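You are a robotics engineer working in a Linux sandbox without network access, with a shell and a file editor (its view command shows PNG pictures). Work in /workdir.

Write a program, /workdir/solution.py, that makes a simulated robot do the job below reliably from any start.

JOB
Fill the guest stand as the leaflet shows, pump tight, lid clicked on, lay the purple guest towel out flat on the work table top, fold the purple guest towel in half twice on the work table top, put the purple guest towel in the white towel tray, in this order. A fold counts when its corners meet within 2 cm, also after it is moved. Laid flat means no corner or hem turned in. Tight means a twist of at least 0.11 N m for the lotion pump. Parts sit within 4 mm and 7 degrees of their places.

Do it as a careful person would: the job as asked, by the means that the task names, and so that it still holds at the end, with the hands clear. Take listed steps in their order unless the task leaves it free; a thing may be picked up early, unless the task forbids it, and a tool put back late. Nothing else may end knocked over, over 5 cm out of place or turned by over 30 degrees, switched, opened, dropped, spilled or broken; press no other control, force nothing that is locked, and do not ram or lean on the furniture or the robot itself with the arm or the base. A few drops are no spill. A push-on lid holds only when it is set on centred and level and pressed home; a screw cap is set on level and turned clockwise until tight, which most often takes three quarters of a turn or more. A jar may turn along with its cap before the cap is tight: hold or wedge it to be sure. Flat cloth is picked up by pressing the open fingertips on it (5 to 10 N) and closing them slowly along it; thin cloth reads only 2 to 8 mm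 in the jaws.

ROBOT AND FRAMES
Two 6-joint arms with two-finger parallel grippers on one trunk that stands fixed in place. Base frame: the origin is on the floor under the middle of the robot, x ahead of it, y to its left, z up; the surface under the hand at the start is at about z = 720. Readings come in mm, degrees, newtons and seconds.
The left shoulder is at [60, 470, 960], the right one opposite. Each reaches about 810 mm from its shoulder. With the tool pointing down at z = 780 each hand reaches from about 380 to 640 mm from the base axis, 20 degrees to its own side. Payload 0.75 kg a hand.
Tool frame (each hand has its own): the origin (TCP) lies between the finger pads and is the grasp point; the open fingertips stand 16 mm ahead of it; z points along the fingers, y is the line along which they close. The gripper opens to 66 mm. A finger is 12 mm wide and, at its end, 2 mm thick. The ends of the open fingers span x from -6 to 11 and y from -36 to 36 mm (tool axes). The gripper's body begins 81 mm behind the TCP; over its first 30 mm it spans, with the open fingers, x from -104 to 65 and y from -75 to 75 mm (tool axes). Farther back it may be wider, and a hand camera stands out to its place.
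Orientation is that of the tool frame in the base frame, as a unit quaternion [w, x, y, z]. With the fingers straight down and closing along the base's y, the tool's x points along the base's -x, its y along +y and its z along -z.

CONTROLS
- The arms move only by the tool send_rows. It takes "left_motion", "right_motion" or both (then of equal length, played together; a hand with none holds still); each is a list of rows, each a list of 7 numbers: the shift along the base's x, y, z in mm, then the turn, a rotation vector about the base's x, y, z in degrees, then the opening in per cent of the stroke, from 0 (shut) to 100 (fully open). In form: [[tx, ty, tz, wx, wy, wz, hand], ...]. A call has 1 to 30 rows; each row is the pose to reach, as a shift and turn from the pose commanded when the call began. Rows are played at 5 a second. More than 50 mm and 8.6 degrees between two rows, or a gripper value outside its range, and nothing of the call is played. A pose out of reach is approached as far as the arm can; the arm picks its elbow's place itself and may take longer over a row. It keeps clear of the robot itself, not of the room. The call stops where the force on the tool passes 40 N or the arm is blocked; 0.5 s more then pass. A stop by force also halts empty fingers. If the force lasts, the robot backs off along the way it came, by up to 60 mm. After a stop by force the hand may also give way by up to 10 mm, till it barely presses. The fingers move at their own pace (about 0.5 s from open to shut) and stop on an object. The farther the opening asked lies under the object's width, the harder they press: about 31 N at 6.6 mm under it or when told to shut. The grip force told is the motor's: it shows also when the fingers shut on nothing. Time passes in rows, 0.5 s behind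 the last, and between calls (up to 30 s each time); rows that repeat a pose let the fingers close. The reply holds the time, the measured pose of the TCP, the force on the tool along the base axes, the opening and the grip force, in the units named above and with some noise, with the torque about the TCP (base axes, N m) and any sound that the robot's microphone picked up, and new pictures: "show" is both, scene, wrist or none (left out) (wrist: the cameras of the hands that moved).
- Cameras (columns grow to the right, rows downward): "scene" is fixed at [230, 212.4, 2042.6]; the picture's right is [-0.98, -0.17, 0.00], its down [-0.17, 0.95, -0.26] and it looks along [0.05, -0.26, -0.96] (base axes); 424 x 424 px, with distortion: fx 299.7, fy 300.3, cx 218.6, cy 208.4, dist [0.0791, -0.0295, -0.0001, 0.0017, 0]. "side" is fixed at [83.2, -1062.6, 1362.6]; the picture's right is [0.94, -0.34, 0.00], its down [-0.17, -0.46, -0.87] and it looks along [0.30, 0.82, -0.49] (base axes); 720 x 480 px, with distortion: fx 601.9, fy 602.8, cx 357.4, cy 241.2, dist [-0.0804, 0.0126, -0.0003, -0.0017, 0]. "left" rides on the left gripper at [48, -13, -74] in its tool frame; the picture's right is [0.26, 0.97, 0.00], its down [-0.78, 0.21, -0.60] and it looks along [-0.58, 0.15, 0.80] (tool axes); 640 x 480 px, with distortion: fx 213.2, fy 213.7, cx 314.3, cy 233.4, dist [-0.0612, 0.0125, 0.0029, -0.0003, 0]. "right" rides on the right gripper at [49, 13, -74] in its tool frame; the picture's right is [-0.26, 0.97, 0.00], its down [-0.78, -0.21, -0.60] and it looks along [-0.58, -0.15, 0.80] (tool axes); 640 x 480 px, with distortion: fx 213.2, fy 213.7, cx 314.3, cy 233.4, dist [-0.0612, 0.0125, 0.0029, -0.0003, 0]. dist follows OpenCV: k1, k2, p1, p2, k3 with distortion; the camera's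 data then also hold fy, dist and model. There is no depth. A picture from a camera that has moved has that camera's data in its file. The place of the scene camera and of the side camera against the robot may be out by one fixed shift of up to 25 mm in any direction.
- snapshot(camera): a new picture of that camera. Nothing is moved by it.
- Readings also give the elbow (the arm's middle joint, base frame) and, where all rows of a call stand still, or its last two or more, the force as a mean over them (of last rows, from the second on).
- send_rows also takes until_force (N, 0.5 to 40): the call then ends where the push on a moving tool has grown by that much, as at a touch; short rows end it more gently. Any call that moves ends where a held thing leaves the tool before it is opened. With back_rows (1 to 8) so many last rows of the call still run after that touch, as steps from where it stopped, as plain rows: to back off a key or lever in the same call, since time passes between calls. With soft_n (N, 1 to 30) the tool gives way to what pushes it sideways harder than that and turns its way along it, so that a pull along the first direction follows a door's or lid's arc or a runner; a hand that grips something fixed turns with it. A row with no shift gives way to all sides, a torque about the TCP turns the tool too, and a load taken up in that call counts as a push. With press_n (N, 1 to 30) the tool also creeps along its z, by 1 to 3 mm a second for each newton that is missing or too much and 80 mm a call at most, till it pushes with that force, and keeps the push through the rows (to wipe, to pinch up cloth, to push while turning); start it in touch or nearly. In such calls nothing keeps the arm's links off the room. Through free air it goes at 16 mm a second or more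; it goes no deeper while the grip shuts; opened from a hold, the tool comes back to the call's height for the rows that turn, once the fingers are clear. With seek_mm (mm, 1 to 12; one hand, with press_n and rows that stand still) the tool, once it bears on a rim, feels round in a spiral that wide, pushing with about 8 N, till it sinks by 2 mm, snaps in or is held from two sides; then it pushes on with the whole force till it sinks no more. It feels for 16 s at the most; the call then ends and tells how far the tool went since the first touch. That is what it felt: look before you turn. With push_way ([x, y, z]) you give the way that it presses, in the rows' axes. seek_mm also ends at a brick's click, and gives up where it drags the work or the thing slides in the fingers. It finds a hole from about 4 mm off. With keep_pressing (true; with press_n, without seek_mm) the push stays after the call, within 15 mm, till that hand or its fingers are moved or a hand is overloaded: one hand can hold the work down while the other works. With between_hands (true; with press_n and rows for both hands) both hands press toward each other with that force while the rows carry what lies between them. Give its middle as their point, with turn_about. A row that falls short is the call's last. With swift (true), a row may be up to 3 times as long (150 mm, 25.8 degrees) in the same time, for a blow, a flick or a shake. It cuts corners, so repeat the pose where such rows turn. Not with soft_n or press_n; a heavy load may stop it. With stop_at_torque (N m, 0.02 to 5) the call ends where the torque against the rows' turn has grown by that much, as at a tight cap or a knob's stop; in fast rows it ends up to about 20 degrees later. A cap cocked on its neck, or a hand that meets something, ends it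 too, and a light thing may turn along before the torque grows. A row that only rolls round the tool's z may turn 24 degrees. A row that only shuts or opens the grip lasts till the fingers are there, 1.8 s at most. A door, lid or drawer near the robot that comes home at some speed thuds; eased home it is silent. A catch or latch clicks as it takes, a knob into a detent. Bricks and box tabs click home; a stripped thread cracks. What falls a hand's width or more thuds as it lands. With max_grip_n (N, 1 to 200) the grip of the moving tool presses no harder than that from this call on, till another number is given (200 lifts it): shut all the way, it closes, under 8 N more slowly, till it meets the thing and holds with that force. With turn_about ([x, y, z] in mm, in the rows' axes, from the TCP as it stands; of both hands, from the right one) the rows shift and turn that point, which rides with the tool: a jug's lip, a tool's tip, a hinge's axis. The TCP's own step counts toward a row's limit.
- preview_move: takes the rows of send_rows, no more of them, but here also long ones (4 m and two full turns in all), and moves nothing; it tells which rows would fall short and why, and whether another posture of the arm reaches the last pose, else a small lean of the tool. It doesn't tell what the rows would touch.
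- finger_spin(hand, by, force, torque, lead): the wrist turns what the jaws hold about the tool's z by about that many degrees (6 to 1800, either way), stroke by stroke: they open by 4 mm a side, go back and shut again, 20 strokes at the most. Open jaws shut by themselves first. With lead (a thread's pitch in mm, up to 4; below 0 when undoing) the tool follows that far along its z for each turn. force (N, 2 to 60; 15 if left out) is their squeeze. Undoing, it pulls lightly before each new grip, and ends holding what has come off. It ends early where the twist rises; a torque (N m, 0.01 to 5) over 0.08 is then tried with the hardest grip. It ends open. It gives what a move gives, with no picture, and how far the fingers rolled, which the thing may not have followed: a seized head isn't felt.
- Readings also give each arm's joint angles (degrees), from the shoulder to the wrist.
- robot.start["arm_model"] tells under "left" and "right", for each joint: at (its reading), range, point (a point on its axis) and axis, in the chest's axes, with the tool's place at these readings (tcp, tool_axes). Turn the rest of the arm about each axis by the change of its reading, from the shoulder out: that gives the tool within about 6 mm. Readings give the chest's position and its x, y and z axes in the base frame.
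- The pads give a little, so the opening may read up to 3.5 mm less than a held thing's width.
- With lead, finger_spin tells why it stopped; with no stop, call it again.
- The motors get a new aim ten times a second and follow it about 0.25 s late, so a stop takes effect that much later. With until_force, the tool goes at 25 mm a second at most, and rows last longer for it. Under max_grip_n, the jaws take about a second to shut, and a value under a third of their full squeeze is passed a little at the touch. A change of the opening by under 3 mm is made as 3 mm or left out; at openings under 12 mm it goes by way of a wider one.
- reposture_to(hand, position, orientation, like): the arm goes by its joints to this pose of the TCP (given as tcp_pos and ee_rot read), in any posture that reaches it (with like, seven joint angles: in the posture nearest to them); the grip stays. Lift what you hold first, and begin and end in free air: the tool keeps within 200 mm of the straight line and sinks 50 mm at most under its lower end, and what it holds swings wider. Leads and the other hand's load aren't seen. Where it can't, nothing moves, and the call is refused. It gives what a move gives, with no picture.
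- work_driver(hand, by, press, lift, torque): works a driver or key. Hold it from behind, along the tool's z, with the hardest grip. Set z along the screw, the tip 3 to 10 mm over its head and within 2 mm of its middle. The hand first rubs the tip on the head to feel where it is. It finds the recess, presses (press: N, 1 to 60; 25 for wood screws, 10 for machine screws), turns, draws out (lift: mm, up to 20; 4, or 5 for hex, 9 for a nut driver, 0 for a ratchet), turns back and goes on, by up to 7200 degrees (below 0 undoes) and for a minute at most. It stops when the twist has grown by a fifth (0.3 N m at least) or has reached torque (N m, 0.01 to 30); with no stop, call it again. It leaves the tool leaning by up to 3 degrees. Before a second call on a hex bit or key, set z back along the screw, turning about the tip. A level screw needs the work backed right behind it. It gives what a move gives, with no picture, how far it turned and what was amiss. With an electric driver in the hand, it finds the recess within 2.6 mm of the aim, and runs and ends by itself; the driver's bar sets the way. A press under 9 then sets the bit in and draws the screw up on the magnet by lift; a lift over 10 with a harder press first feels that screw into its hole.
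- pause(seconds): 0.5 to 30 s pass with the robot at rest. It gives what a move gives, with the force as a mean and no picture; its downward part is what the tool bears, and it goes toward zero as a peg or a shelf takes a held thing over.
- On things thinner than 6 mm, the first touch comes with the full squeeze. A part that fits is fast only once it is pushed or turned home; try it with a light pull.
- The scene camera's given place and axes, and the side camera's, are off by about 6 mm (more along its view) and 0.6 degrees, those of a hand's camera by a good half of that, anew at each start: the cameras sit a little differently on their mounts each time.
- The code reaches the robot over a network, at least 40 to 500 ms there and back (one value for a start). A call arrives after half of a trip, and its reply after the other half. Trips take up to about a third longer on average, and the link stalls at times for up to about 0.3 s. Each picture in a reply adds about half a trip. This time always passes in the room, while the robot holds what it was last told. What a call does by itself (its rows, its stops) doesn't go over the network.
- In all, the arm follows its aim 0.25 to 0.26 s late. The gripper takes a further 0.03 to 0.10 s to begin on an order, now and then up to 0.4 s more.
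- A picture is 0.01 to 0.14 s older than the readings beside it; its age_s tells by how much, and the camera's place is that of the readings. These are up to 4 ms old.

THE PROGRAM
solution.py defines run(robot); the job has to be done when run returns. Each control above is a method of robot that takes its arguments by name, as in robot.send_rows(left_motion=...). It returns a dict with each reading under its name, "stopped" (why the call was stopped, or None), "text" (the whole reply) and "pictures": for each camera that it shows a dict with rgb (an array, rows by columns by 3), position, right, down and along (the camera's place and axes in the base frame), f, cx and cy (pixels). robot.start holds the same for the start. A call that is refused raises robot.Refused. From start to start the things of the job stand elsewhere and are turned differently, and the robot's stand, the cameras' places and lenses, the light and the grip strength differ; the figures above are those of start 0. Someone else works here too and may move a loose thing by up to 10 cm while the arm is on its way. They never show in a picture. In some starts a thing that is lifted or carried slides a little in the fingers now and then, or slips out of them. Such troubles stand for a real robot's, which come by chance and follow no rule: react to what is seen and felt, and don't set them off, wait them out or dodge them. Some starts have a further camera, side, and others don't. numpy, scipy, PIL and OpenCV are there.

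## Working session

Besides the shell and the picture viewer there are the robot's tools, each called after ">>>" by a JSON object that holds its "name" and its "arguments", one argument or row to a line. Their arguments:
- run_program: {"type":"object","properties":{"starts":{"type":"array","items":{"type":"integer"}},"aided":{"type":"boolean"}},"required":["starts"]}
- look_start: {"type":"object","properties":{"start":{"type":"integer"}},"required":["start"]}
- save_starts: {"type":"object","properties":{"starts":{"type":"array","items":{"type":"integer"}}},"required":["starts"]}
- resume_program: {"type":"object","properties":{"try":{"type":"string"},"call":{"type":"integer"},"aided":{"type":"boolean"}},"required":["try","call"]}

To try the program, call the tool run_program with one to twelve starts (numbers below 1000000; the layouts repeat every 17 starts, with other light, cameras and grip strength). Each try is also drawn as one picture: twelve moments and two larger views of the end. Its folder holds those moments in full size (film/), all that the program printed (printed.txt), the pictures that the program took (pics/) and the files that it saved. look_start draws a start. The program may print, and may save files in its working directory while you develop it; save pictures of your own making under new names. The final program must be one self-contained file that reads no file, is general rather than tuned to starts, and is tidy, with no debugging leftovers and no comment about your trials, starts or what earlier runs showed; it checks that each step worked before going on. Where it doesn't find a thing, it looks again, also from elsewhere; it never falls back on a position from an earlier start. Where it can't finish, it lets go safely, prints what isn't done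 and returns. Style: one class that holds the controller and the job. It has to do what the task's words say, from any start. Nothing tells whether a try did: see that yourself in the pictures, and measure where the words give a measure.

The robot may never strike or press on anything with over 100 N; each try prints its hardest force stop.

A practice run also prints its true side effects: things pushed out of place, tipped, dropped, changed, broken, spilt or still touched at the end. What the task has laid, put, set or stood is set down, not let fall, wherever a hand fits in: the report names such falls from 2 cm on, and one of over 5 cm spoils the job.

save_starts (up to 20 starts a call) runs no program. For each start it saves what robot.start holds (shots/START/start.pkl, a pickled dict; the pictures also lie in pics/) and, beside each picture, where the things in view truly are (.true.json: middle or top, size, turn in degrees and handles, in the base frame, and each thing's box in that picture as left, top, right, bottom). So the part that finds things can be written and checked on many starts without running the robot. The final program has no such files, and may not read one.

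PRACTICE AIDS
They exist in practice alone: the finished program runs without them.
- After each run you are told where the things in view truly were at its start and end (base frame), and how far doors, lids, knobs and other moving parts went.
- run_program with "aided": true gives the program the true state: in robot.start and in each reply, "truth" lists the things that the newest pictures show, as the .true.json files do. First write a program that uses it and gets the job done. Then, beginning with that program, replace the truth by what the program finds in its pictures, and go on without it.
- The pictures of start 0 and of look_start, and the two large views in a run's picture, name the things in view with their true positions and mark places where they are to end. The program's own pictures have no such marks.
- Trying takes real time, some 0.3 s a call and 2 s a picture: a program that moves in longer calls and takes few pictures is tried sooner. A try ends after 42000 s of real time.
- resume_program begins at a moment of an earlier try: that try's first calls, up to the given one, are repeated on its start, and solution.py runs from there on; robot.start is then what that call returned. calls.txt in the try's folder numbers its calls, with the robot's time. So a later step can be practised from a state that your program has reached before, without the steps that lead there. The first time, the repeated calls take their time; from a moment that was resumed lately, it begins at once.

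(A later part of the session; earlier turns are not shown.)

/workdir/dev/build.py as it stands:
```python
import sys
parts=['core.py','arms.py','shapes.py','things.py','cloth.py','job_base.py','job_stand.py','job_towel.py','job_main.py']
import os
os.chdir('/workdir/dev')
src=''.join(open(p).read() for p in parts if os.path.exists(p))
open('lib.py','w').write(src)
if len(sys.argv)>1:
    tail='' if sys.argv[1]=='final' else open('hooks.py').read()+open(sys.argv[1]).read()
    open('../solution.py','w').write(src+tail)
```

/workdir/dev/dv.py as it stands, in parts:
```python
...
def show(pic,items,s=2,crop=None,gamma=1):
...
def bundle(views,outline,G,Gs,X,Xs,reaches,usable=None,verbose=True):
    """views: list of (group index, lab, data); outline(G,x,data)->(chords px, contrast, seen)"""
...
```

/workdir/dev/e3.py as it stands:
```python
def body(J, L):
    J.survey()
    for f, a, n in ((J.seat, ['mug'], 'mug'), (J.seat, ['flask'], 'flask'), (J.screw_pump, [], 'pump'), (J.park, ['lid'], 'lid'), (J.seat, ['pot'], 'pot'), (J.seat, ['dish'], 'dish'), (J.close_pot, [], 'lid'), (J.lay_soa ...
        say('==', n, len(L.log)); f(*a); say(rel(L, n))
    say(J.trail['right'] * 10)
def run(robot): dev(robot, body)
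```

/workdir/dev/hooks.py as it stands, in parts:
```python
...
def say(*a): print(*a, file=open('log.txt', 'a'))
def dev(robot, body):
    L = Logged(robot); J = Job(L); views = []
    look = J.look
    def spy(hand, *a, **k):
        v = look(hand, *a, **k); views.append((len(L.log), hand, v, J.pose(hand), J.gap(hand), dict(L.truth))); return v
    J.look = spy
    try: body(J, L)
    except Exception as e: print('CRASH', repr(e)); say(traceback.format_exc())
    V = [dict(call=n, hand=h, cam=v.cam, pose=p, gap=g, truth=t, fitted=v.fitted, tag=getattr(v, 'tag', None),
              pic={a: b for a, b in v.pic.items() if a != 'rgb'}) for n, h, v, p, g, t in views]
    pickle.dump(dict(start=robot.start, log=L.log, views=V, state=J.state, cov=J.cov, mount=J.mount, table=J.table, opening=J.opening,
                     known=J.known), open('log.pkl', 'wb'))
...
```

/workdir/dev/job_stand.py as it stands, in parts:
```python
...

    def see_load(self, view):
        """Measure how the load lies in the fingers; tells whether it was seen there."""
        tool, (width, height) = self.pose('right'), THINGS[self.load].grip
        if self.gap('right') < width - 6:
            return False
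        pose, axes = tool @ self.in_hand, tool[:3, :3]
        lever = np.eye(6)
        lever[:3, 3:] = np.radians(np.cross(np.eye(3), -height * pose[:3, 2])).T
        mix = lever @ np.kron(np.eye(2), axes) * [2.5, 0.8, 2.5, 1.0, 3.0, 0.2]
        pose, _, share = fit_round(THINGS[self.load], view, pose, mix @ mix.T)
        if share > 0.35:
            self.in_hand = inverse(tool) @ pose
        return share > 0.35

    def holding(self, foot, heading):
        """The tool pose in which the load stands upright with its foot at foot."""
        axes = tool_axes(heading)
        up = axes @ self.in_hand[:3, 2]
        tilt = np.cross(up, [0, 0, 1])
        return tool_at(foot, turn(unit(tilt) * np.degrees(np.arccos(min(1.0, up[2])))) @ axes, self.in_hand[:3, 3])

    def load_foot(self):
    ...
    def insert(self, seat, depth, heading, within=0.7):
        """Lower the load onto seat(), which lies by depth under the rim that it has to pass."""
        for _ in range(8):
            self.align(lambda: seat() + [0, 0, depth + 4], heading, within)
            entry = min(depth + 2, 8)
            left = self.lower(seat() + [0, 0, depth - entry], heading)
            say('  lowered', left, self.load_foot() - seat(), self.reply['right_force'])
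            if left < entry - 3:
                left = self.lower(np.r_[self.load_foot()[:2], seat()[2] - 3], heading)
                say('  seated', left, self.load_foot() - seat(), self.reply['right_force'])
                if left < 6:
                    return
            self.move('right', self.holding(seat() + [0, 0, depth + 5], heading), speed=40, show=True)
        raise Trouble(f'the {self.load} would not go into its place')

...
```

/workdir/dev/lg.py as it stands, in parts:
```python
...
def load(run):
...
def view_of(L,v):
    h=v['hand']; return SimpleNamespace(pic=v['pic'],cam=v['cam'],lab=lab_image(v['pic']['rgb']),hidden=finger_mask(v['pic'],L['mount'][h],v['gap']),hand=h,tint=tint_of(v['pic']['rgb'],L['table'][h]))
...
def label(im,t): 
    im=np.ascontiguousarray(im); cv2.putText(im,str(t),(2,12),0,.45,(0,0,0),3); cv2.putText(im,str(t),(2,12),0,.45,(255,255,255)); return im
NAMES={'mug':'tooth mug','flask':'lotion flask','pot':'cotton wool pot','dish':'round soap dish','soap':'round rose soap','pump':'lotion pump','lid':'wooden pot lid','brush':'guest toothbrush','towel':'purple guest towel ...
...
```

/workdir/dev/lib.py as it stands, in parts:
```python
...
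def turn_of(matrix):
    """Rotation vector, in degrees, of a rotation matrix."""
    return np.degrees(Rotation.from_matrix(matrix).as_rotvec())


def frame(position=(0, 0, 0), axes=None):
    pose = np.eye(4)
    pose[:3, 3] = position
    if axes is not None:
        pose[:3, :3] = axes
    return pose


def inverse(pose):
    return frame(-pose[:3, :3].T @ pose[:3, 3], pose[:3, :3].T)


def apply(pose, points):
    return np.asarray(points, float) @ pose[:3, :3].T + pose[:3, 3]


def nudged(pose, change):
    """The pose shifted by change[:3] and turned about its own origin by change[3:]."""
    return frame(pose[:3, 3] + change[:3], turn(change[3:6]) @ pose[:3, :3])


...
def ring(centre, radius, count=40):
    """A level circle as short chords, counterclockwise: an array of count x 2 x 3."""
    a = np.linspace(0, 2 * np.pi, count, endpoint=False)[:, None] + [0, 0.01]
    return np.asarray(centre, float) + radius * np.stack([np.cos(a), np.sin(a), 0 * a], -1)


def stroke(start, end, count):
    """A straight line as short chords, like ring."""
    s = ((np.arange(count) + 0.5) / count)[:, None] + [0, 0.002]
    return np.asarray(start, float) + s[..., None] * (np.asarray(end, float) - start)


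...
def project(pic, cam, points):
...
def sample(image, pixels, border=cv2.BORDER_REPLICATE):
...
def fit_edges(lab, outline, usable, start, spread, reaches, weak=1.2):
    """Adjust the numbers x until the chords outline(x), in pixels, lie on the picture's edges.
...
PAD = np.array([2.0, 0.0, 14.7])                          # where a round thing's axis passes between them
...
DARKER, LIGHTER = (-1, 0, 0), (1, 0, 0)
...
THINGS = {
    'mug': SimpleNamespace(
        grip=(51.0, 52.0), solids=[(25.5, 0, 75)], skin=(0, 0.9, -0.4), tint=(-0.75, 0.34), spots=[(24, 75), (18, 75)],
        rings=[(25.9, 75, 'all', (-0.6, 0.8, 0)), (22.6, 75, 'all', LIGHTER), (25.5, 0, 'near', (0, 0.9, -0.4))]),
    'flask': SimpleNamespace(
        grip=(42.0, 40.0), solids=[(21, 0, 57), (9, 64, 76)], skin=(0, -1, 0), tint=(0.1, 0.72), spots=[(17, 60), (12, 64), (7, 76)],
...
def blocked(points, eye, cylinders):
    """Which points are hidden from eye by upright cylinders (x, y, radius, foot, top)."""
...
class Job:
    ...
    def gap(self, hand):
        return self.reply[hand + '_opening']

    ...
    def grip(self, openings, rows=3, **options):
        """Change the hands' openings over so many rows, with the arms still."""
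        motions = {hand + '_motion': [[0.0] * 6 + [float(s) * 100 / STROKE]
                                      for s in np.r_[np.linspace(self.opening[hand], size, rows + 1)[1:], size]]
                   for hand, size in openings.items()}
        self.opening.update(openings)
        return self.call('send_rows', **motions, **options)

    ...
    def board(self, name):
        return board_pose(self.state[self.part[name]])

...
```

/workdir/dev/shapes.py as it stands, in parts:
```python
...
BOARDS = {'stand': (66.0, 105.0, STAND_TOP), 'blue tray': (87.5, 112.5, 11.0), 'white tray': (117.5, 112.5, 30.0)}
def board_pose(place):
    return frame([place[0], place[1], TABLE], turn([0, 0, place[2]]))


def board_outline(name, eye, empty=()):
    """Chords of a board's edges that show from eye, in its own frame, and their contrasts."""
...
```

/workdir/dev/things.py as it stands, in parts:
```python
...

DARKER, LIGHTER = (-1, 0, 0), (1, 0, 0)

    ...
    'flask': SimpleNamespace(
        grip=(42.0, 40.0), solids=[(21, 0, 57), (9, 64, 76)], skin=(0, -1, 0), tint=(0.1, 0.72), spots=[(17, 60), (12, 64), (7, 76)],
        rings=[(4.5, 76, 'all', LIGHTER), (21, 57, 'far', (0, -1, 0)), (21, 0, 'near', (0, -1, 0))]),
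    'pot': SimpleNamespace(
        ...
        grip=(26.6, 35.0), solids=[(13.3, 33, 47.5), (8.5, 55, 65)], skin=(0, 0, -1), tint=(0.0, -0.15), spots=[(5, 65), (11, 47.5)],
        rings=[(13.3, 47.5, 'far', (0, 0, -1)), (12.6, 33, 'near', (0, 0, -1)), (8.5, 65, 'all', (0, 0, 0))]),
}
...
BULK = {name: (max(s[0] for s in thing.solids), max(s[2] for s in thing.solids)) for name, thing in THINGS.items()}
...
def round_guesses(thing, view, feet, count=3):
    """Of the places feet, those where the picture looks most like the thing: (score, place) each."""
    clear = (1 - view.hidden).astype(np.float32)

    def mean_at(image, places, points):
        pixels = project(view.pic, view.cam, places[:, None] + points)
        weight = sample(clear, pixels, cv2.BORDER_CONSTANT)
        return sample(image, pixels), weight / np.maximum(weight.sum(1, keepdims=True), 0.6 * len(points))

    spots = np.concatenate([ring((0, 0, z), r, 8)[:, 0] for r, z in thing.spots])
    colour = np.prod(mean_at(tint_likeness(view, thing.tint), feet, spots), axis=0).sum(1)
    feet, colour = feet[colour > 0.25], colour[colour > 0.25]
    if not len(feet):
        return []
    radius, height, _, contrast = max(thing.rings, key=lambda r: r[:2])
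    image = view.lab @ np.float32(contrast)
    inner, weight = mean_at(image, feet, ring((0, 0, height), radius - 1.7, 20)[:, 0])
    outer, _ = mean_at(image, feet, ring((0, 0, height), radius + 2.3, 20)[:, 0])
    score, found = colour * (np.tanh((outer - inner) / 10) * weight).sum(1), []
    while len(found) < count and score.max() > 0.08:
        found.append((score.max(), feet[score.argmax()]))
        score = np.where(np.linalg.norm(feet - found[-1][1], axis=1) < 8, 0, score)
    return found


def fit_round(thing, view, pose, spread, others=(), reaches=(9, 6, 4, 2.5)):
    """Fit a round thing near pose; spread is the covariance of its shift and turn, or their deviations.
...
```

```bash
cd /workdir && cat runs/011_start0/log.txt runs/011_start3/log.txt; cat dev/lg.py dev/t23.py; cat runs/011_start3/calls.txt | tail -32 | cut -c1-160
```

```text
== mug 2
  aligned 5 [ 0.3 -0.5  0.3]
  lowered 8.469990122474655 [ 4.6  0.3 14.5] [-2.0, -0.6, 9.0]
  aligned 2 [-0.1 -0.2  0.1]
  lowered -2.644066023472078 [0.1 0.5 3.4] [7.3, 1.1, -2.4]
  seated 3.9444256982092156 [1.  0.7 0.9] [2.2, -0.2, 6.2]
check (array([ 532.8, -400.1,  730.9]), np.float64(0.6953125)) [ 532.1 -400.2  730. ]
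TRUE mug [29. -3. 10.] tilt 0 yaw -95.0
== flask 21
  aligned 5 [1.2 1.3 0. ]
  lowered -0.8727931366721577 [0.3 0.2 5.1] [2.8, -0.2, -2.8]
  seated 6.131507531841862 [ 0.8 -0.5  3.1] [-4.1, -1.1, 10.2]
  aligned 0 [ 0.   0.1 -0.6]
  lowered 10.735414559267497 [ 2.6  3.  16.7] [-10.8, -1.9, 6.1]
  aligned 2 [ 0.2  0.  -0.8]
  lowered 5.463155510075694 [ 2.3  5.7 11.5] [1.6, 2.4, 3.4]
Traceback (most recent call last):
  File "solution.py", line 1167, in dev
    try: body(J, L)
         ~~~~^^^^^^
  File "solution.py", line 1182, in body
    say('==', n, len(L.log)); f(*a); say(rel(L, n))
                              ~^^^^
  File "solution.py", line 1071, in seat
    self.insert(lambda: self.place_of(name), WELL_DEPTH, heading)
    ~~~~~~~~~~~^^^^^^^^^^^^^^^^^^^^^^^^^^^^^^^^^^^^^^^^^^^^^^^^^^
  File "solution.py", line 1038, in insert
    self.align(lambda: seat() + [0, 0, depth + 4], heading, within)
    ~~~~~~~~~~^^^^^^^^^^^^^^^^^^^^^^^^^^^^^^^^^^^^^^^^^^^^^^^^^^^^^
  File "solution.py", line 1016, in align
    raise Slipped(f'the {self.load} slipped')
<run_path>.Slipped: the flask slipped

== mug 2
  aligned 3 [0.1 0.3 0.7]
  lowered 0.6804458193511209 [1.  0.9 6.7] [6.2, 1.0, -1.1]
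  seated 4.09919148360018 [1.4 0.9 1.1] [-3.2, -0.8, 4.9]
check (array([ 537.5, -345.6,  731.4]), np.float64(0.8818897637795275)) [ 538.1 -346.5  730. ]
TRUE mug [28. -2. 10.] tilt 0 yaw -89.0
== flask 15
  aligned 5 [ 0.7 -0.1  1.2]
  lowered -0.5148767714986207 [0.6 0.1 5.5] [-2.0, -1.6, -0.6]
  seated 8.485394694747924 [0.8 0.1 5.5] [-11.5, -4.2, 7.3]
  aligned 0 [ 0.4  0.5 -0.4]
  lowered -0.7330676115981305 [ 0.9 -0.4  5.3] [7.3, 3.1, 1.2]
  seated 8.159566399864957 [ 1.1 -0.2  5.2] [-7.3, -3.1, 11.5]
  aligned 1 [ 0.1 -0.1 -1.3]
  lowered 0.07488209338646357 [0.2 0.7 6.1] [-0.2, -1.1, -3.0]
  seated 7.986264436614647 [0.7 0.5 5. ] [-9.1, -3.5, 8.3]
  aligned 5 [-0.1  0.  -0.1]
  lowered -0.8055572501214101 [ 0.7 -0.4  5.2] [5.8, 2.6, 0.1]
  seated 8.176589437807706 [ 0.8 -0.2  5.2] [-16.6, -6.1, 7.4]
  aligned 0 [ 0.5 -0.4 -0.2]
  lowered 0.2963693161092351 [-0.3 -0.2  6.3] [-6.5, -3.3, -1.2]
  seated 8.044626697947706 [0.5 0.3 5. ] [-3.3, -1.7, 8.6]
  aligned 0 [-0.5 -0.1  0.5]
  lowered 0.6894514014721835 [-0.7 -0.   6.7] [-6.1, -2.6, -2.1]
  seated 8.022939412052665 [0.3 0.6 5. ] [-5.7, -1.8, 7.9]
  aligned 0 [-0.1 -0.7  1.5]
  lowered -0.830646605201764 [-0.  -0.2  5.2] [9.5, 4.9, 0.7]
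  seated 7.791791102963202 [0.7 0.3 4.8] [-7.2, -3.1, 9.0]
  aligned 1 [ 0.3 -0.   1.5]
  lowered 0.20884014131354434 [-0.7  0.4  6.2] [-6.2, -3.2, -1.3]
  seated 8.047216371875948 [0.4 0.3 5. ] [-2.0, -1.1, 9.5]
Traceback (most recent call last):
  File "solution.py", line 1167, in dev
    try: body(J, L)
         ~~~~^^^^^^
  File "solution.py", line 1182, in body
    say('==', n, len(L.log)); f(*a); say(rel(L, n))
                              ~^^^^
  File "solution.py", line 1071, in seat
    self.insert(lambda: self.place_of(name), WELL_DEPTH, heading)
    ~~~~~~~~~~~^^^^^^^^^^^^^^^^^^^^^^^^^^^^^^^^^^^^^^^^^^^^^^^^^^
  File "solution.py", line 1048, in insert
    raise Trouble(f'the {self.load} would not go into its place')
<run_path>.Trouble: the flask would not go into its place

from lib import *
from dv import show,sheet,pickle,json,glob,Image,bundle,marks
def load(run):
    d=f'/workdir/runs/{run}'; L=pickle.load(open(d+'/log.pkl','rb'))
    F={c:sorted(glob.glob(f'{d}/pics/*_{c}.png'),key=lambda f:int(f.split('/')[-1].split('_')[0])) for c in('left','right','scene','side')}
    n={c:sum(1 for l in L['log'] if c in l['reply']['pictures']) for c in F}; F={c:F[c][len(F[c])-n[c]:] for c in F}
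    for l in L['log']:
        for c,p in l['reply']['pictures'].items(): p['rgb']=np.array(Image.open(F[c].pop(0)).convert('RGB'))
    for v in L['views']:
        ls=[l for l in L['log'][:v['call']] if v['hand'] in l['reply']['pictures']]
        v['pic']=(ls[-1]['reply'] if ls else L['start'])['pictures'][v['hand']]
    return L
def view_of(L,v):
    h=v['hand']; return SimpleNamespace(pic=v['pic'],cam=v['cam'],lab=lab_image(v['pic']['rgb']),hidden=finger_mask(v['pic'],L['mount'][h],v['gap']),hand=h,tint=tint_of(v['pic']['rgb'],L['table'][h]))
def closeup(pic,cam,c,S,n=250,up=(0,0,1)):
    a=unit(c-cam[:3,3]); r=unit(np.cross(a,up)); dn=np.cross(a,r)
    g=np.linspace(-S,S,n); P=c+g[None,:,None]*r+g[:,None,None]*dn
    return cv2.remap(pic['rgb'],project(pic,cam,P).astype(np.float32),None,cv2.INTER_CUBIC)
def label(im,t): 
    im=np.ascontiguousarray(im); cv2.putText(im,str(t),(2,12),0,.45,(0,0,0),3); cv2.putText(im,str(t),(2,12),0,.45,(255,255,255)); return im
NAMES={'mug':'tooth mug','flask':'lotion flask','pot':'cotton wool pot','dish':'round soap dish','soap':'round rose soap','pump':'lotion pump','lid':'wooden pot lid','brush':'guest toothbrush','towel':'purple guest towel','stand':'guest stand','blue tray':'toiletries tray','white tray':'white towel tray'}
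def shot(s):
    r=SimpleNamespace(start=pickle.load(open(f'/workdir/shots/{s}/start.pkl','rb'))); T={}
    r.snapshot=lambda camera:r.start
    for f in glob.glob(f'/workdir/shots/{s}/**/*.true.json',recursive=True):
        j=json.load(open(f))
        for t in (j if isinstance(j,list) else j['things']): T[t['name']]=t
    return Job(r),T
def to_est(J,T,board='blue tray'):
    t=T[NAMES[board]]; return J.board(board)@inverse(board_pose([*t['centre'][:2],t['yaw']+90]))
from lg import *
import sys
np.set_printoptions(precision=2,suppress=True,linewidth=200)
def moves(run,h='right'):
    L=pickle.load(open(f'../runs/{run}/log.pkl','rb')); st=L['start']; arm=arm_of(st,h); q=arm['at']; out=[]
    def rd(r): w,x,y,z=r[h+'_ee_rot']; return frame(r[h+'_tcp_pos'],Rotation.from_quat([x,y,z,w]).as_matrix())
    for i,l in enumerate(L['log']):
        r=l['reply']
        if h+'_ee_rot' not in r: continue
        q1=arm_joints(arm,rd(r),np.array(r[h+'_joint angles'])[JOINTS])[0]
        if h+'_motion' in l['args']:
            T=arm_pose(arm,q)[0]; C=[];c=q
            for m in l['args'][h+'_motion']: c=arm_joints(arm,nudged(T,np.array(m[:6])),c)[0]; C.append(c-q)
            out.append((i+1,np.array(C),q1-q,q,np.array(m[:3]),arm_pose(arm,q1)[0][:3,3]-T[:3,3],l))
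        q=q1
    return out
if __name__=='__main__':
  for i,C,dq,q,m,d,l in moves(sys.argv[1])[int(sys.argv[2]):int(sys.argv[3])]:
    print('%2d %2d'%(i,len(C)),m.round(1),(d-m).round(1),*['| %6.2f %5.2f %5.2f'%(C[-1,j],C[-2,j]-C[-1,j],dq[j]-C[-1,j]) for j in (0,1,2,4)])
27 57.1 s send_rows
28 59.1 s send_rows
29 60.9 s send_rows
30 62.6 s send_rows
31 64.6 s send_rows
32 66.3 s send_rows
33 68.0 s send_rows
34 69.2 s send_rows
35 71.2 s send_rows
36 72.9 s send_rows
37 74.5 s send_rows
38 75.7 s send_rows
39 76.9 s send_rows
40 78.1 s send_rows
41 79.3 s send_rows
42 80.5 s send_rows
43 82.5 s send_rows
44 84.2 s send_rows
45 85.9 s send_rows
46 87.9 s send_rows
47 89.6 s send_rows
48 91.2 s send_rows
49 93.2 s send_rows
50 94.9 s send_rows
51 96.8 s send_rows
52 98.8 s send_rows
53 100.5 s send_rows
54 102.2 s send_rows
55 103.4 s send_rows
56 105.3 s send_rows
57 107.0 s send_rows
58 108.7 s send_rows
```

```bash
cd /workdir && cat runs/010_start0/log.txt | grep -i true; cat > dev/t26.py <<'E'
from lg import *
import sys
np.set_printoptions(precision=1,suppress=True,linewidth=200)
run,name,a,b=sys.argv[1],sys.argv[2],int(sys.argv[3]),int(sys.argv[4])
L=pickle.load(open(f'../runs/{run}/log.pkl','rb'))
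for i,l in enumerate(L['log']):
    if not a<=i+1<=b: continue
    r=l['reply']; T={t['name']:t for t in r.get('truth') or []}
    t=T.get(NAMES[name]); s=T.get('guest stand')
    p=None
    if t and s: p=apply(inverse(board_pose([*s['centre'][:2], s['yaw'] + 90])), [*t['centre'][:2], t['foot_top_z'][0]]), t['tilt'], t['yaw']
    m=l['args'].get('right_motion')
    print(i+1,l['name'],None if m is None else (len(m),np.round(m[-1],1)),r.get('right_tcp_pos'),r.get('right_opening'),r.get('right_force'),p,r.get('stopped'))
E
cd dev; python3 t26.py 011_start0 flask 22 45; python3 - <<'E'
import json,glob
for f in glob.glob('/workdir/shots/0/**/*right.true.json',recursive=True):
    j=json.load(open(f))
    for t in (j if isinstance(j,list) else j['things']):
        if 'stand' in t['name']: print(t)
E
```

```text
TRUE mug [29. -3. 10.] tilt 0 yaw -95.0 t 38.9
TRUE flask [31. 71. 10.] tilt 0 yaw -79.0 t 64.5
TRUE dish [-35.  42.  10.] tilt 0 yaw -110.0 t 92.1
22 send_rows (12, array([-242.9,   18.1,   -1. ,   -0.9,   -2.4,   43.5,   87.9])) [302.7, -376.6, 845.0] 58.2 [4.8, 1.3, -1.0] (array([-209.,   12.,    5.]), 0, -94.0) None
23 send_rows (5, array([ -0.2,  -1.4, -20.2,  -0.3,   0.4,  -0.1,  87.9])) [299.7, -378.6, 824.0] 58.2 [-0.5, -0.4, -1.4] (array([-209.,   12.,    5.]), 0, -94.0) None
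24 send_rows (3, array([ 1.2,  1.1,  0.6,  0.2, -0.1, -0.4, 87.9])) [301.9, -377.6, 824.7] 58.2 [-1.9, -1.6, -1.7] (array([-209.,   12.,    5.]), 0, -94.0) None
25 send_rows (9, array([  1.5,  -1.6, -44.2,  -0.6,  -0.2,  -0.4,  87.9])) [302.1, -379.1, 780.3] 58.2 [0.4, -0.3, -1.0] (array([-209.,   12.,    5.]), 0, -94.0) None
26 send_rows (6, array([ 0. ,  0. ,  0. ,  0. ,  0. ,  0. , 45.5])) [301.9, -378.7, 780.4] 40.7 [-0.8, 0.1, 0.3] (array([-209.,   13.,    5.]), 0, -94.0) None
27 send_rows (18, array([240.3,  58.6,  44.8,   2.3,  -1.4,  17.1,  45.5])) [539.3, -322.3, 814.1] 40.7 [-2.0, -1.0, -2.1] (array([28., 69., 38.]), 0, -79.0) None
28 send_rows (5, array([ 1.9,  2.3, -9.8, -0.6,  0.8, -0.5, 45.5])) [541.0, -317.7, 804.4] 40.7 [-2.6, -0.7, -2.6] (array([30., 73., 28.]), 1, -79.0) None
29 send_rows (3, array([ 0.3, -0.6, -2.3, -0.6,  0.3,  0. , 45.5])) [541.2, -317.8, 802.7] 40.7 [-1.0, -0.7, -2.3] (array([31., 73., 26.]), 1, -79.0) None
30 send_rows (2, array([ 0.2, -0.6, -0.8, -0.3,  0.1, -0. , 45.5])) [543.0, -319.4, 804.8] 40.7 [-6.6, -1.7, -1.5] (array([32., 71., 28.]), 2, -79.0) None
31 send_rows (3, array([-0. , -0.4, -0.8, -0.1,  0.1, -0.1, 45.5])) [542.7, -320.1, 801.3] 40.7 [-0.9, 0.5, -2.1] (array([32., 71., 24.]), 2, -79.0) None
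32 send_rows (2, array([-0.2, -0.3, -0.2,  0.3, -0. ,  0. , 45.5])) [542.7, -319.3, 801.1] 40.7 [1.4, 0.0, -2.3] (array([32., 72., 24.]), 2, -79.0) None
33 send_rows (2, array([-0.1, -0.2, -0.3, -0.4,  0.2, -0. , 45.5])) [542.1, -319.5, 801.3] 40.7 [-4.8, -1.2, -1.6] (array([31., 71., 24.]), 2, -79.0) None
34 send_rows (6, array([  0.2,  -0.5, -12.1,  -0.1,   0. ,  -0.1,  45.5])) [542.1, -320.1, 788.1] 40.7 [2.8, -0.2, -2.8] (array([31., 71., 11.]), 2, -79.0) None
35 send_rows (5, array([ 0.5,  0.2, -9. , -0. , -0. , -0.1, 45.5])) [542.7, -320.8, 786.1] 40.7 [-4.1, -1.1, 10.2] (array([32., 70., 10.]), 1, -79.0) None
36 send_rows (5, array([-1. , -0.1, 22.1,  0.1,  0. ,  0.2, 45.5])) [541.9, -320.4, 800.3] 40.7 [0.4, 0.0, -1.8] (array([31., 71., 24.]), 1, -79.0) None
37 send_rows (6, array([  0.5,   0.2, -12.7,  -0.6,   0.2,  -0.1,  45.5])) [543.8, -317.2, 799.4] 40.7 [-10.8, -1.9, 6.1] (array([33., 73., 21.]), 5, -77.0) None
38 send_rows (3, array([-0.4,  0.1, 13.1,  0.1,  0. ,  0.1, 45.5])) [542.7, -320.8, 801.8] 40.7 [3.0, 0.7, -2.4] (array([32., 69., 24.]), 6, -77.0) None
39 send_rows (3, array([-0.8, -1.4, -0.4,  1.8, -1.1, -0.2, 45.5])) [542.6, -320.3, 802.5] 40.7 [7.4, 1.9, -1.8] (array([32., 70., 25.]), 4, -78.0) None
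40 send_rows (2, array([-0.3, -0.1, -0.4,  0.2, -0.1,  0. , 45.5])) [541.9, -321.2, 800.6] 40.7 [3.0, 1.3, -2.0] (array([31., 70., 23.]), 3, -77.0) None
41 send_rows (6, array([  0.2,  -0.2, -11.9,   0.1,  -0.2,  -0.1,  45.5])) [543.3, -315.9, 794.8] 40.5 [1.6, 2.4, 3.4] (array([32., 75., 14.]), 13, -74.0) None
42 send_rows (5, array([-0.5,  0.1, 13. ,  0.1,  0. ,  0.1, 45.5])) [541.7, -321.0, 804.1] 40.5 [0.9, 0.5, -1.5] (array([30., 69., 23.]), 13, -74.0) None
{'name': 'guest stand', 'centre': [510.0, -390.0, 745.0], 'size': [210.0, 132.0, 50.0], 'yaw': -90.0, 'tilt': 0, 'foot_top_z': [720.0, 770.0], 'box': [268, 149, 384, 227]}
```

```bash
cd /workdir/dev && cat dv.py && cat > t27.py <<'E'
from lg import *
L=load('011_start3')
V=[v for v in L['views']]
print([(i,v['call']) for i,v in enumerate(V)])
ims=[]
for c in (17,22,26):
    v=[v for v in V if v['call']>=c][0]
    im=cv2.resize(v['pic']['rgb'][60:420,140:500],None,fx=1.8,fy=1.8,interpolation=cv2.INTER_CUBIC)
    ims.append(label(im,v['call']))
Image.fromarray(np.hstack(ims)).save('../v/a.png')
E
python3 t27.py
```

```text
from core import *
import pickle, json, glob
from PIL import Image
from vis0 import sheet
def tool_T(r,h):
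    q=r[h+'_ee_rot']; return frame(r[h+'_tcp_pos'],Rotation.from_quat([*q[1:],q[0]]).as_matrix())
def show(pic,items,s=2,crop=None,gamma=1):
    im=pic['rgb'] if gamma==1 else (255*(pic['rgb']/255.)**gamma).astype(np.uint8)
    im=cv2.resize(im,None,fx=s,fy=s,interpolation=cv2.INTER_CUBIC)
    for uv,col in items:
        for u in np.asarray(uv).reshape(-1,2):
            if abs(u).max()<3000: cv2.circle(im,tuple(np.round(((u+.5)*s-.5)*16).astype(int)),14,col,-1,cv2.LINE_AA,4)
    if crop is not None:
        c=np.clip(np.array(crop),0,None).astype(int)*s; im=im[c[1]:c[3],c[0]:c[2]]
    return im
def marks(ch,seen,miss): return [(ch[seen&(miss<1),0],(0,255,0)),(ch[seen&~(miss<1),0],(255,0,0))]
np.set_printoptions(suppress=True,linewidth=200,precision=2)
def bundle(views,outline,G,Gs,X,Xs,reaches,usable=None,verbose=True):
    """views: list of (group index, lab, data); outline(G,x,data)->(chords px, contrast, seen)"""
    G0=G.copy(); nG=len(G); nx=X.shape[1]; n=nG+X.size
    for reach in reaches:
        H=np.diag(np.r_[np.asarray(Gs,float)**-2,np.tile(np.asarray(Xs,float)**-2,len(X))]); g=-H@np.r_[G-G0,X.ravel()]; E=[]
        for i,lab,d in views:
            ch,con,seen=outline(G,X[i],d); h,w=lab.shape[:2]
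            seen=seen&(np.abs(ch[:,0]-[w/2,h/2])<[w/2-4,h/2-4]).all(1)
            if seen.sum()<5: continue
            c=ch[seen]; N=normals_of(c); f,s,st=edges_near(lab,c,con[seen],reach)
            sc=max(.3,reach*.3); W=np.clip((s-1.2)/3.6,0,1)*np.sqrt(s.clip(0)/s[:,:1].clip(1e-6))/(1+(f/sc)**2)**2; k=W.argmax(1); r=np.arange(len(c)); W=W[r,k]/sc**2/2; f=f[r,k]
            z=np.r_[G,X[i]]
            J=np.stack([((outline((z+.02*e)[:nG],(z+.02*e)[nG:],d)[0][seen,0]-c[:,0])*N).sum(1)/.02 for e in np.eye(len(z))],1)
            idx=np.r_[np.arange(nG),nG+i*nx+np.arange(nx)]
            H[np.ix_(idx,idx)]+=J.T@(J*W[:,None]); g[idx]+=J.T@(W*f); E.append(np.abs(f[W>0]))
        dz=np.linalg.solve(H,g); G=G+dz[:nG]; X=X+dz[nG:].reshape(X.shape); E=np.concatenate(E)
        if verbose: print(reach,'med %.2f in %.2f'%(np.median(E),(E<1).mean()),G)
    return G,X,np.sqrt(np.diag(np.linalg.inv(H)))[:nG]
[(0, 0), (1, 1), (2, 2), (3, 3), (4, 4), (5, 7), (6, 8), (7, 9), (8, 10), (9, 15), (10, 16), (11, 17), (12, 22), (13, 23), (14, 24), (15, 25), (16, 26), (17, 27), (18, 30), (19, 33), (20, 34), (21, 37), (22, 38), (23, 39), (24, 40), (25, 41), (26, 42), (27, 45), (28, 48), (29, 51), (30, 54), (31, 55)]
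```

View /workdir/v/a.png

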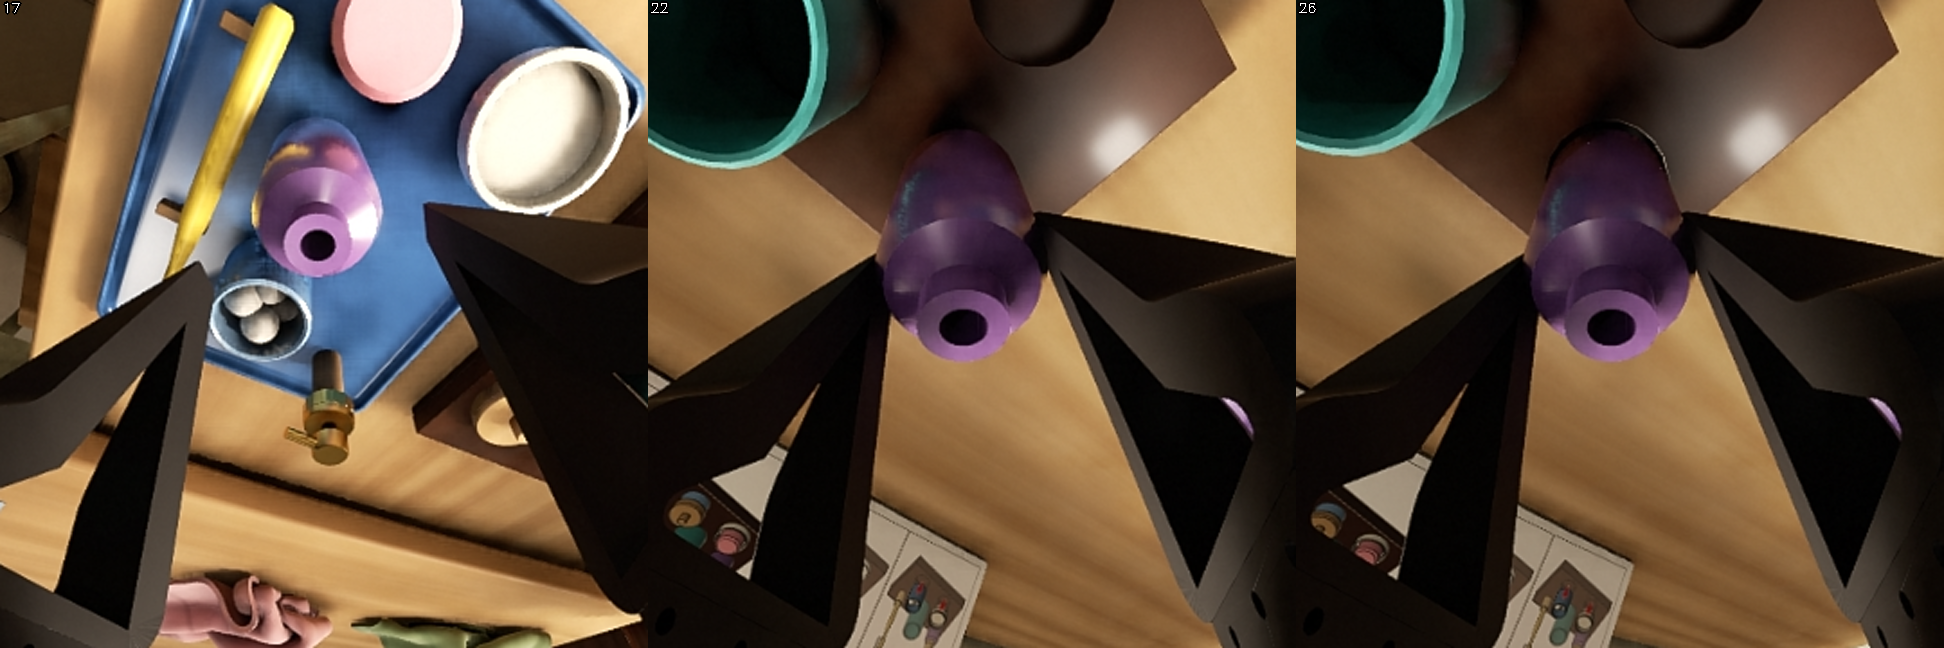

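```bash
cd /workdir/dev && cat > t28.py <<'E'
from lg import *
runs=['010_start0','010_start3','011_start0','011_start3']
Ls=[load(r) for r in runs]
def standing(L,name):
    out=[]
    for v in L['views']:
        t=v['truth'].get(NAMES[name]); b=v['truth'].get('toiletries tray')
        if t is None or v['hand']!='right' or t['foot_top_z'][0]>727.5 or v['gap']<THINGS[name].grip[0]+6: continue
        M=board_pose(L['state'][33:36])@inverse(board_pose([*b['centre'][:2],b['yaw']+90]))
        p=apply(M,[*t['centre'][:2],725.])
        if np.linalg.norm(p-v['cam'][:3,3])<330: out.append((v,p))
    return out
if __name__=='__main__':
  name='flask'; views=[]; ims=[]
  for k,L in enumerate(Ls):
    S=standing(L,name); p0=S[0][1]
    for v,p in S:
        if np.linalg.norm(p-p0)>2: continue
        w=view_of(L,v); views.append((k,w.lab,(w,p0)))
  print(len(views))
  def outline(G,x,d):
    w,p=d; rh,rn,zt,rb,zs,zn,rf=G; foot=p+[x[0],x[1],x[2]]
    th=SimpleNamespace(solids=[(rb,0,zs),(rn,zn,zt)],skin=(0,0,0),rings=[(rh,zt,'all',LIGHTER),(rn,zt,'all',(0,0,0)),(rb,zs,'all',(0,0,0)),(rf,0,'near',(0,0,0))])
    eye=w.cam[:3,3]-p
    parts=[]
    for r,h,side,c in th.rings:
        ch=ring((0,0,h),r,40); near=((eye-ring((0,0,h),10,40)[:,0])[:,:2]*ch[:,0,:2]).sum(1)>0
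        parts.append((ch,np.tile(c,(40,1)),near if side=='near' else near|~near))
    dist,b=np.hypot(*eye[:2]),np.arctan2(eye[1],eye[0])
    for r,f,t in th.solids[:1]:
        for s,e in((-1,(t,f)),(1,(f,t))):
            a=b+s*np.arccos(min(1,r/dist)); parts.append((stroke(*[np.array([r*np.cos(a),r*np.sin(a),z]) for z in e],12),np.zeros((12,3)),np.full(12,dist>r+5)))
    ch,con,seen=[np.concatenate(z) for z in zip(*parts)]
    seen=seen&~blocked(ch[:,0],eye,[(0,0,*s) for s in th.solids])
    px=project(w.pic,w.cam,ch+foot)
    return px,con.astype(float),seen&(sample(w.hidden,px[:,0])==0)
  G,X,s=bundle(views,outline,np.array([4.5,9,76,21,57,64,21.]),[1,1,.3,1,3,3,1],np.zeros((4,3)),[2,2,.3],[6,5,4,3,2,2])
  print(X,s)
  for k,lab,(w,p) in views[1:13]:
    px,con,seen=outline(G,X[k],(w,p)); c=px[seen,0].mean(0); ims.append(cv2.resize(show(w.pic,[(px[seen,0],(0,255,0))],4,[*(c-50),*(c+50)]),(300,300)))
  Image.fromarray(np.vstack([np.hstack(ims[i:i+4]) for i in (0,4)])).save('../v/a.png')
E
python3 t28.py
```

```text
51
6 med 1.09 in 0.46 [ 4.55  9.32 75.95 20.94 56.88 64.   20.87]
5 med 0.73 in 0.63 [ 4.65  9.48 75.98 20.97 56.74 64.   20.85]
4 med 0.57 in 0.70 [ 4.72  9.53 76.01 21.01 56.58 64.   20.86]
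3 med 0.48 in 0.72 [ 4.76  9.54 76.01 21.03 56.46 64.   20.85]
2 med 0.44 in 0.76 [ 4.77  9.54 76.   21.04 56.36 64.   20.83]
2 med 0.43 in 0.76 [ 4.78  9.54 76.   21.04 56.3  64.   20.81]
[[-0.54 -0.41  0.19]
 [-0.99 -0.41 -0.03]
 [-0.09  0.59  0.12]
 [-0.69 -0.53 -0.23]] [0.02 0.02 0.15 0.03 0.23 3.   0.07]Traceback (most recent call last):
  File "/workdir/dev/t28.py", line 40, in <module>
    px,con,seen=outline(G,X[k],(w,p)); c=px[seen,0].mean(0); ims.append(cv2.resize(show(w.pic,[(px[seen,0],(0,255,0))],4,[*(c-50),*(c+50)]),(300,300)))
                                                                        ~~~~~~~~~~^^^^^^^^^^^^^^^^^^^^^^^^^^^^^^^^^^^^^^^^^^^^^^^^^^^^^^^^^^^^^^^^^^^^
cv2.error: OpenCV(4.12.0) /io/opencv/modules/imgproc/src/resize.cpp:4208: error: (-215:Assertion failed) !ssize.empty() in function 'resize'
```

```bash
cd /workdir/dev && python3 - <<'E'
import re
s=open('things.py').read()
s=s.replace("""grip=(42.0, 40.0), solids=[(21, 0, 57), (9, 64, 76)], skin=(0, -1, 0), tint=(0.1, 0.72), spots=[(17, 60), (12, 64), (7, 76)],
        rings=[(4.5, 76, 'all', LIGHTER), (21, 57, 'far', (0, -1, 0)), (21, 0, 'near', (0, -1, 0))]),""",
"""grip=(42.0, 36.0), solids=[(21, 0, 56.3), (9.5, 64, 76)], skin=(0, -0.7, 0.7), tint=(0.1, 0.72), spots=[(17, 60), (12, 64), (7, 76)],
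        rings=[(4.75, 76, 'all', LIGHTER), (9.5, 76, 'all', ANY), (21, 56.3, 'far', ANY), (21, 56.3, 'near', DARKER),
               (20.8, 0, 'near', (0, -0.7, 0.7))]),""")
s=s.replace("DARKER, LIGHTER = (-1, 0, 0), (1, 0, 0)","DARKER, LIGHTER, ANY = (-1, 0, 0), (1, 0, 0), (0, 0, 0)").replace("(8.5, 65, 'all', (0, 0, 0))","(8.5, 65, 'all', ANY)")
s=s.replace("radius, height, _, contrast = max(thing.rings, key=lambda r: r[:2])","radius, height, _, contrast = max(thing.rings, key=lambda r: r[:2])\n    contrast = contrast if any(contrast) else thing.skin")
open('things.py','w').write(s)
s=open('hooks.py').read()
s=s.replace("J.gap(hand), dict(L.truth))); return v","J.gap(hand), dict(L.truth))); v.more = dict(boards={b: J.board(b) for b in BOARDS}, load=J.load, in_hand=J.in_hand, stands=dict(J.stands)); return v")
s=s.replace("tag=getattr(v, 'tag', None),","tag=getattr(v, 'tag', None), **v.more,")
open('hooks.py','w').write(s)
E
python3 build.py; cat > t29.py <<'E'
from lg import *
import sys
np.set_printoptions(precision=1,suppress=True)
def stand_in(L,w):
    x0=L['state'][30:33]; ch,con=board_outline('stand',apply(inverse(board_pose(x0)),w.cam[:3,3]),{'dish'})
    x,_,seen,miss=fit_edges(w.lab,lambda x:project(w.pic,w.cam,apply(board_pose(x),ch)),lambda x,c:(sample(w.hidden,c[:,0])==0,con),x0,[2,2,.5],[6,4,3])
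    return board_pose(x)
for run in ['010_start0','010_start3','011_start0','011_start3']:
    L=load(run)
    for name in ('mug','flask','dish'):
        W,H=THINGS[name].grip; H={'flask':40}.get(name,H); ih=None; print(run,name)
        for v in L['views']:
            t=v['truth'].get(NAMES[name]); s=v['truth'].get('guest stand')
            if not t or abs(v['gap']+1.2-W)>1.5 or t['foot_top_z'][0]<738: continue
            w=view_of(L,v); S=stand_in(L,w); tool=v['pose']; axes=tool[:3,:3]
            pose=frame(apply(tool,PAD)-[0,0,H])
            lever=np.eye(6); lever[:3,3:]=np.radians(np.cross(np.eye(3),-H*pose[:3,2])).T
            mix=lever@np.kron(np.eye(2),axes)*[1.5,0.8,1.5,1.0,3.0,0.2]
            p,cov,share=fit_round(THINGS[name],w,pose,mix@mix.T,reaches=(14,9,6,4,2.5))
            mid=apply(inverse(S),apply(p,[0,0,BULK[name][1]/2]))
            tr=apply(inverse(board_pose([*s['centre'][:2],s['yaw']+90])),t['centre'])
            print('  ',v['call'],'err',mid-tr,'tilt %.1f'%np.degrees(np.arccos(p[2,2])),t['tilt'],'share %.2f'%share,(inverse(tool)@p)[:3,3])
E
python3 t29.py | awk 'NR%1==0' | cut -c1-100 | head -90
```

```text
010_start0 mug
   12 err [-0.2 -0.5  1.6] tilt 0.3 0 share 0.75 [ 1.7 -0.1 66.7]
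   13 err [-0.4  0.   0.8] tilt 0.1 0 share 0.69 [ 1.8 -0.1 66.6]
010_start0 flask
   24 err [ 0.5 -0.2  0.6] tilt 0.4 1 share 0.67 [ 1.9 -0.5 55.7]
   25 err [0.6 0.3 0.7] tilt 1.4 2 share 0.65 [ 1.8 -0.5 55.6]
010_start0 dish
   35 err [ 0.1 -0.5 -0.3] tilt 0.9 0 share 0.88 [ 1.8  0.  29.9]
   36 err [ 0.5  0.1 -0.5] tilt 0.9 1 share 0.88 [ 1.5 -0.  30.2]
   37 err [-0.1 -0.4 -0.3] tilt 0.4 2 share 0.92 [ 1.5 -0.2 30.3]
   38 err [ 0.5  0.2 -0.3] tilt 0.1 1 share 0.94 [ 1.6 -0.2 30.1]
   39 err [ 0.2 -0.8 -0.5] tilt 0.3 1 share 0.88 [ 1.5 -0.2 30.2]
   40 err [ 0.2 -0.8 -0.1] tilt 0.3 2 share 0.90 [ 1.6 -0.1 30.1]
   41 err [-0.1 -0.6  0.3] tilt 0.0 1 share 0.92 [ 1.5 -0.2 30.2]
010_start3 mug
   7 err [-0.3 -0.5  1.7] tilt 0.4 0 share 0.95 [ 0.5  0.  66.9]
   8 err [-0.3 -0.3  1.5] tilt 0.3 1 share 0.95 [ 0.7 -0.1 66.9]
   9 err [0.  0.2 1.3] tilt 0.2 1 share 0.86 [ 0.9  0.1 66.9]
   10 err [0.3 0.  1.4] tilt 0.1 1 share 0.92 [ 0.8  0.  66.9]
   11 err [0.1 0.2 1.4] tilt 0.3 0 share 0.89 [ 0.7  0.  66.9]
   12 err [-0.2 -0.1  1.6] tilt 0.3 1 share 0.88 [ 0.9 -0.  66.9]
   13 err [-0.4 -0.2  0.6] tilt 0.2 1 share 0.88 [ 0.7 -0.  66.9]
010_start3 flask
   28 err [-0.3  0.1  1.5] tilt 0.2 1 share 0.83 [ 2.2  0.2 56.4]
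   29 err [-0.5 -0.5  1.8] tilt 0.4 0 share 0.85 [ 2.1  0.1 56.4]
010_start3 dish
   41 err [ 0.   0.2 -0.1] tilt 0.2 0 share 0.98 [ 1.5  0.2 30. ]
   42 err [-0.3 -0.2 -0.5] tilt 0.4 0 share 0.83 [ 1.2 -0.1 30.7]
   43 err [ 0.2  0.2 -0.2] tilt 0.8 1 share 0.94 [ 1.4  0.1 30.1]
   44 err [ 0.2 -0.   0.3] tilt 1.2 1 share 0.97 [ 1.4  0.1 30.1]
   45 err [-0.6 -0.1  0. ] tilt 0.6 1 share 0.94 [ 1.5  0.2 30. ]
011_start0 mug
   7 err [0.  0.4 1.5] tilt 0.1 0 share 0.73 [ 1.3  0.  66.4]
   8 err [-0.6 -0.2  0.7] tilt 0.2 0 share 0.69 [ 1.7 -0.  66.3]
   9 err [-0.5 -0.   1.6] tilt 0.4 0 share 0.69 [ 1.7 -0.1 66.3]
   10 err [-0.4 -0.5  1.4] tilt 0.3 0 share 0.76 [ 1.4 -0.  66.3]
   11 err [-0.2 -0.5  0.9] tilt 0.1 0 share 0.73 [ 1.7 -0.1 66.2]
   12 err [-0.3 -0.4  0.8] tilt 0.0 0 share 0.75 [ 1.8 -0.  66.3]
   14 err [ 0.1 -0.2  0.8] tilt 0.9 1 share 0.79 [ 0.9 -0.  66.3]
   15 err [-0.5 -0.   0.7] tilt 0.1 0 share 0.79 [ 1.  -0.3 66.3]
   16 err [-0.4 -0.1  1.5] tilt 0.3 0 share 0.73 [ 1.2 -0.1 66.3]
011_start0 flask
   27 err [ 0.8 -0.3  0.3] tilt 0.3 0 share 0.76 [ 1.2 -0.4 54.2]
   28 err [1.  0.3 0.5] tilt 0.9 1 share 0.70 [ 1.1 -0.6 54.3]
   29 err [ 0.  -0.1  0.9] tilt 1.1 1 share 0.71 [ 1.2 -0.5 54.3]
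   30 err [0.7 0.5 0.2] tilt 1.4 2 share 0.69 [ 1.  -0.2 54.2]
   31 err [ 0.3 -0.2  0.8] tilt 1.6 2 share 0.67 [ 1.2 -0.2 54.1]
   32 err [ 0.2 -0.4  0.5] tilt 1.4 2 share 0.70 [ 1.3 -0.4 54.2]
   36 err [ 0.4 -0.7  0.9] tilt 0.9 1 share 0.66 [ 0.6 -0.5 54.1]
   38 err [0.1 0.8 0.6] tilt 5.1 6 share 0.63 [ 2.9  0.  53.8]
   39 err [-0.1  0.4  0.2] tilt 3.3 4 share 0.69 [ 3.7 -0.2 53.7]
   40 err [ 0.1 -0.5  0.4] tilt 3.2 3 share 0.67 [ 3.9 -0.4 53.6]
   42 err [ 1.7  1.  -0.6] tilt 1.7 13 share 0.24 [ 2.8 -0.1 54. ]
011_start0 dish
011_start3 mug
   7 err [0.  0.1 1. ] tilt 0.4 1 share 0.97 [ 0.2  0.  65.5]
   8 err [-0.4 -0.2  0.8] tilt 0.3 0 share 0.92 [ 0.3  0.1 65.5]
   9 err [-0.3  0.2  0.8] tilt 0.4 0 share 0.90 [ 0.3  0.1 65.4]
   10 err [-0.4  0.4  1.2] tilt 0.2 1 share 0.94 [ 0.2 -0.  65.5]
011_start3 flask
   22 err [-0.8 -0.6  5.5] tilt 0.9 3 share 0.33 [ 2.1  0.3 57. ]
   23 err [-0.3  0.1  6.9] tilt 2.5 3 share 0.34 [-0.1  0.4 56. ]
   24 err [ 0.3 -0.3  7.6] tilt 1.3 2 share 0.32 [ 2.7 -0.3 55.1]
   25 err [ 0.1 -0.1  8.3] tilt 1.5 2 share 0.33 [ 3.  -0.3 54.6]
   26 err [-0.4 -1.   7.7] tilt 1.9 3 share 0.28 [ 1.6 -0.5 55.8]
   27 err [-0.7 -0.8  5.7] tilt 0.6 3 share 0.37 [ 2.5 -0.  57. ]
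   30 err [-0.4 -0.5  8.3] tilt 1.1 2 share 0.29 [ 2.5 -0.4 54.8]
   33 err [-0.7 -1.   7.4] tilt 1.9 3 share 0.29 [ 1.3 -0.4 55.6]
   34 err [-0.2 -1.3  7.9] tilt 2.1 3 share 0.29 [ 1.1 -0.3 55.5]
   37 err [-0.6 -1.2  5.7] tilt 1.1 3 share 0.33 [ 2.2 -0.4 56.8]
   38 err [-0.4 -1.6  7.5] tilt 1.8 3 share 0.29 [ 1.8 -0.5 55.9]
   39 err [ 0.4 -0.7  8. ] tilt 1.7 3 share 0.30 [ 1.3 -0.6 55.5]
   40 err [-0.2 -1.2  7.5] tilt 2.2 3 share 0.33 [ 1.3 -0.4 55.5]
   41 err [ 0.  -1.5  7.7] tilt 1.9 3 share 0.29 [ 1.5 -0.4 55.7]
   42 err [-0.3 -1.8  7.7] tilt 1.6 3 share 0.35 [ 1.7 -0.4 55.8]
   45 err [-0.9 -1.2  7.2] tilt 1.5 3 share 0.34 [ 1.8 -0.3 56.1]
   48 err [-0.9 -0.9  6.9] tilt 1.5 3 share 0.31 [ 1.9 -0.4 56.1]
   51 err [ 0.8 -1.4  6.5] tilt 1.4 3 share 0.35 [ 1.8 -0.6 56.5]
   54 err [-0.5 -2.   4.9] tilt 1.0 3 share 0.36 [ 2.4 -0.3 57.3]
   55 err [ 0.3 -1.9  6.2] tilt 1.6 3 share 0.33 [ 1.8 -0.5 56.7]
011_start3 dish
```

```bash
cd /workdir/dev && python3 - <<'E'
s=open('job_stand.py').read()
a=s.index("    def see_load(self, view):"); b=s.index("    def holding(self")
s=s[:a]+'''    def see_load(self, view):
        """Measure how the load lies in the fingers, also if it has slid or tipped; tells whether it was seen there."""
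        thing, tool = THINGS[self.load], self.pose('right')
        if self.gap('right') < thing.grip[0] - 6:
            return False
        pose, pads = tool @ self.in_hand, apply(tool, PAD)
        lever = np.eye(6)
        lever[:3, 3:] = np.radians(np.cross(np.eye(3), pose[:3, 3] - pads)).T
        mix = lever @ np.kron(np.eye(2), tool[:3, :3]) * [1.5, 0.8, 1.5, 1.0, 2.0, 0.2]
        fits = [fit_round(thing, view, pose, mix @ mix.T)]
        for slides, tips in (((4, 8, 13, -4), (0,)), ((0, 5, 10), (-7, 7, -14, 14, -22, 22))):
            if max(fit[2] for fit in fits) < 0.62:
                fits += [fit_round(thing, view, nudged(pose, lever @ np.r_[0, 0, -slide, tip * tool[:3, 1]]), mix @ mix.T)
                         for slide in slides for tip in tips]
        pose, _, share = max(fits, key=lambda fit: fit[2] + 0.06 * (fit is fits[0]))
        say('    load', len(fits), round(share, 2), (inverse(tool) @ pose)[:3, 3], turn_of(pose[:3, :3])[:2])
        if share > 0.4:
            self.in_hand = inverse(tool) @ pose
        return share > 0.4

'''+s[b:]
s=s.replace("if left < 6:","if left < 8:")
open('job_stand.py','w').write(s)
E
python3 build.py e3.py; cd ..
```

```text
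(no output)
```

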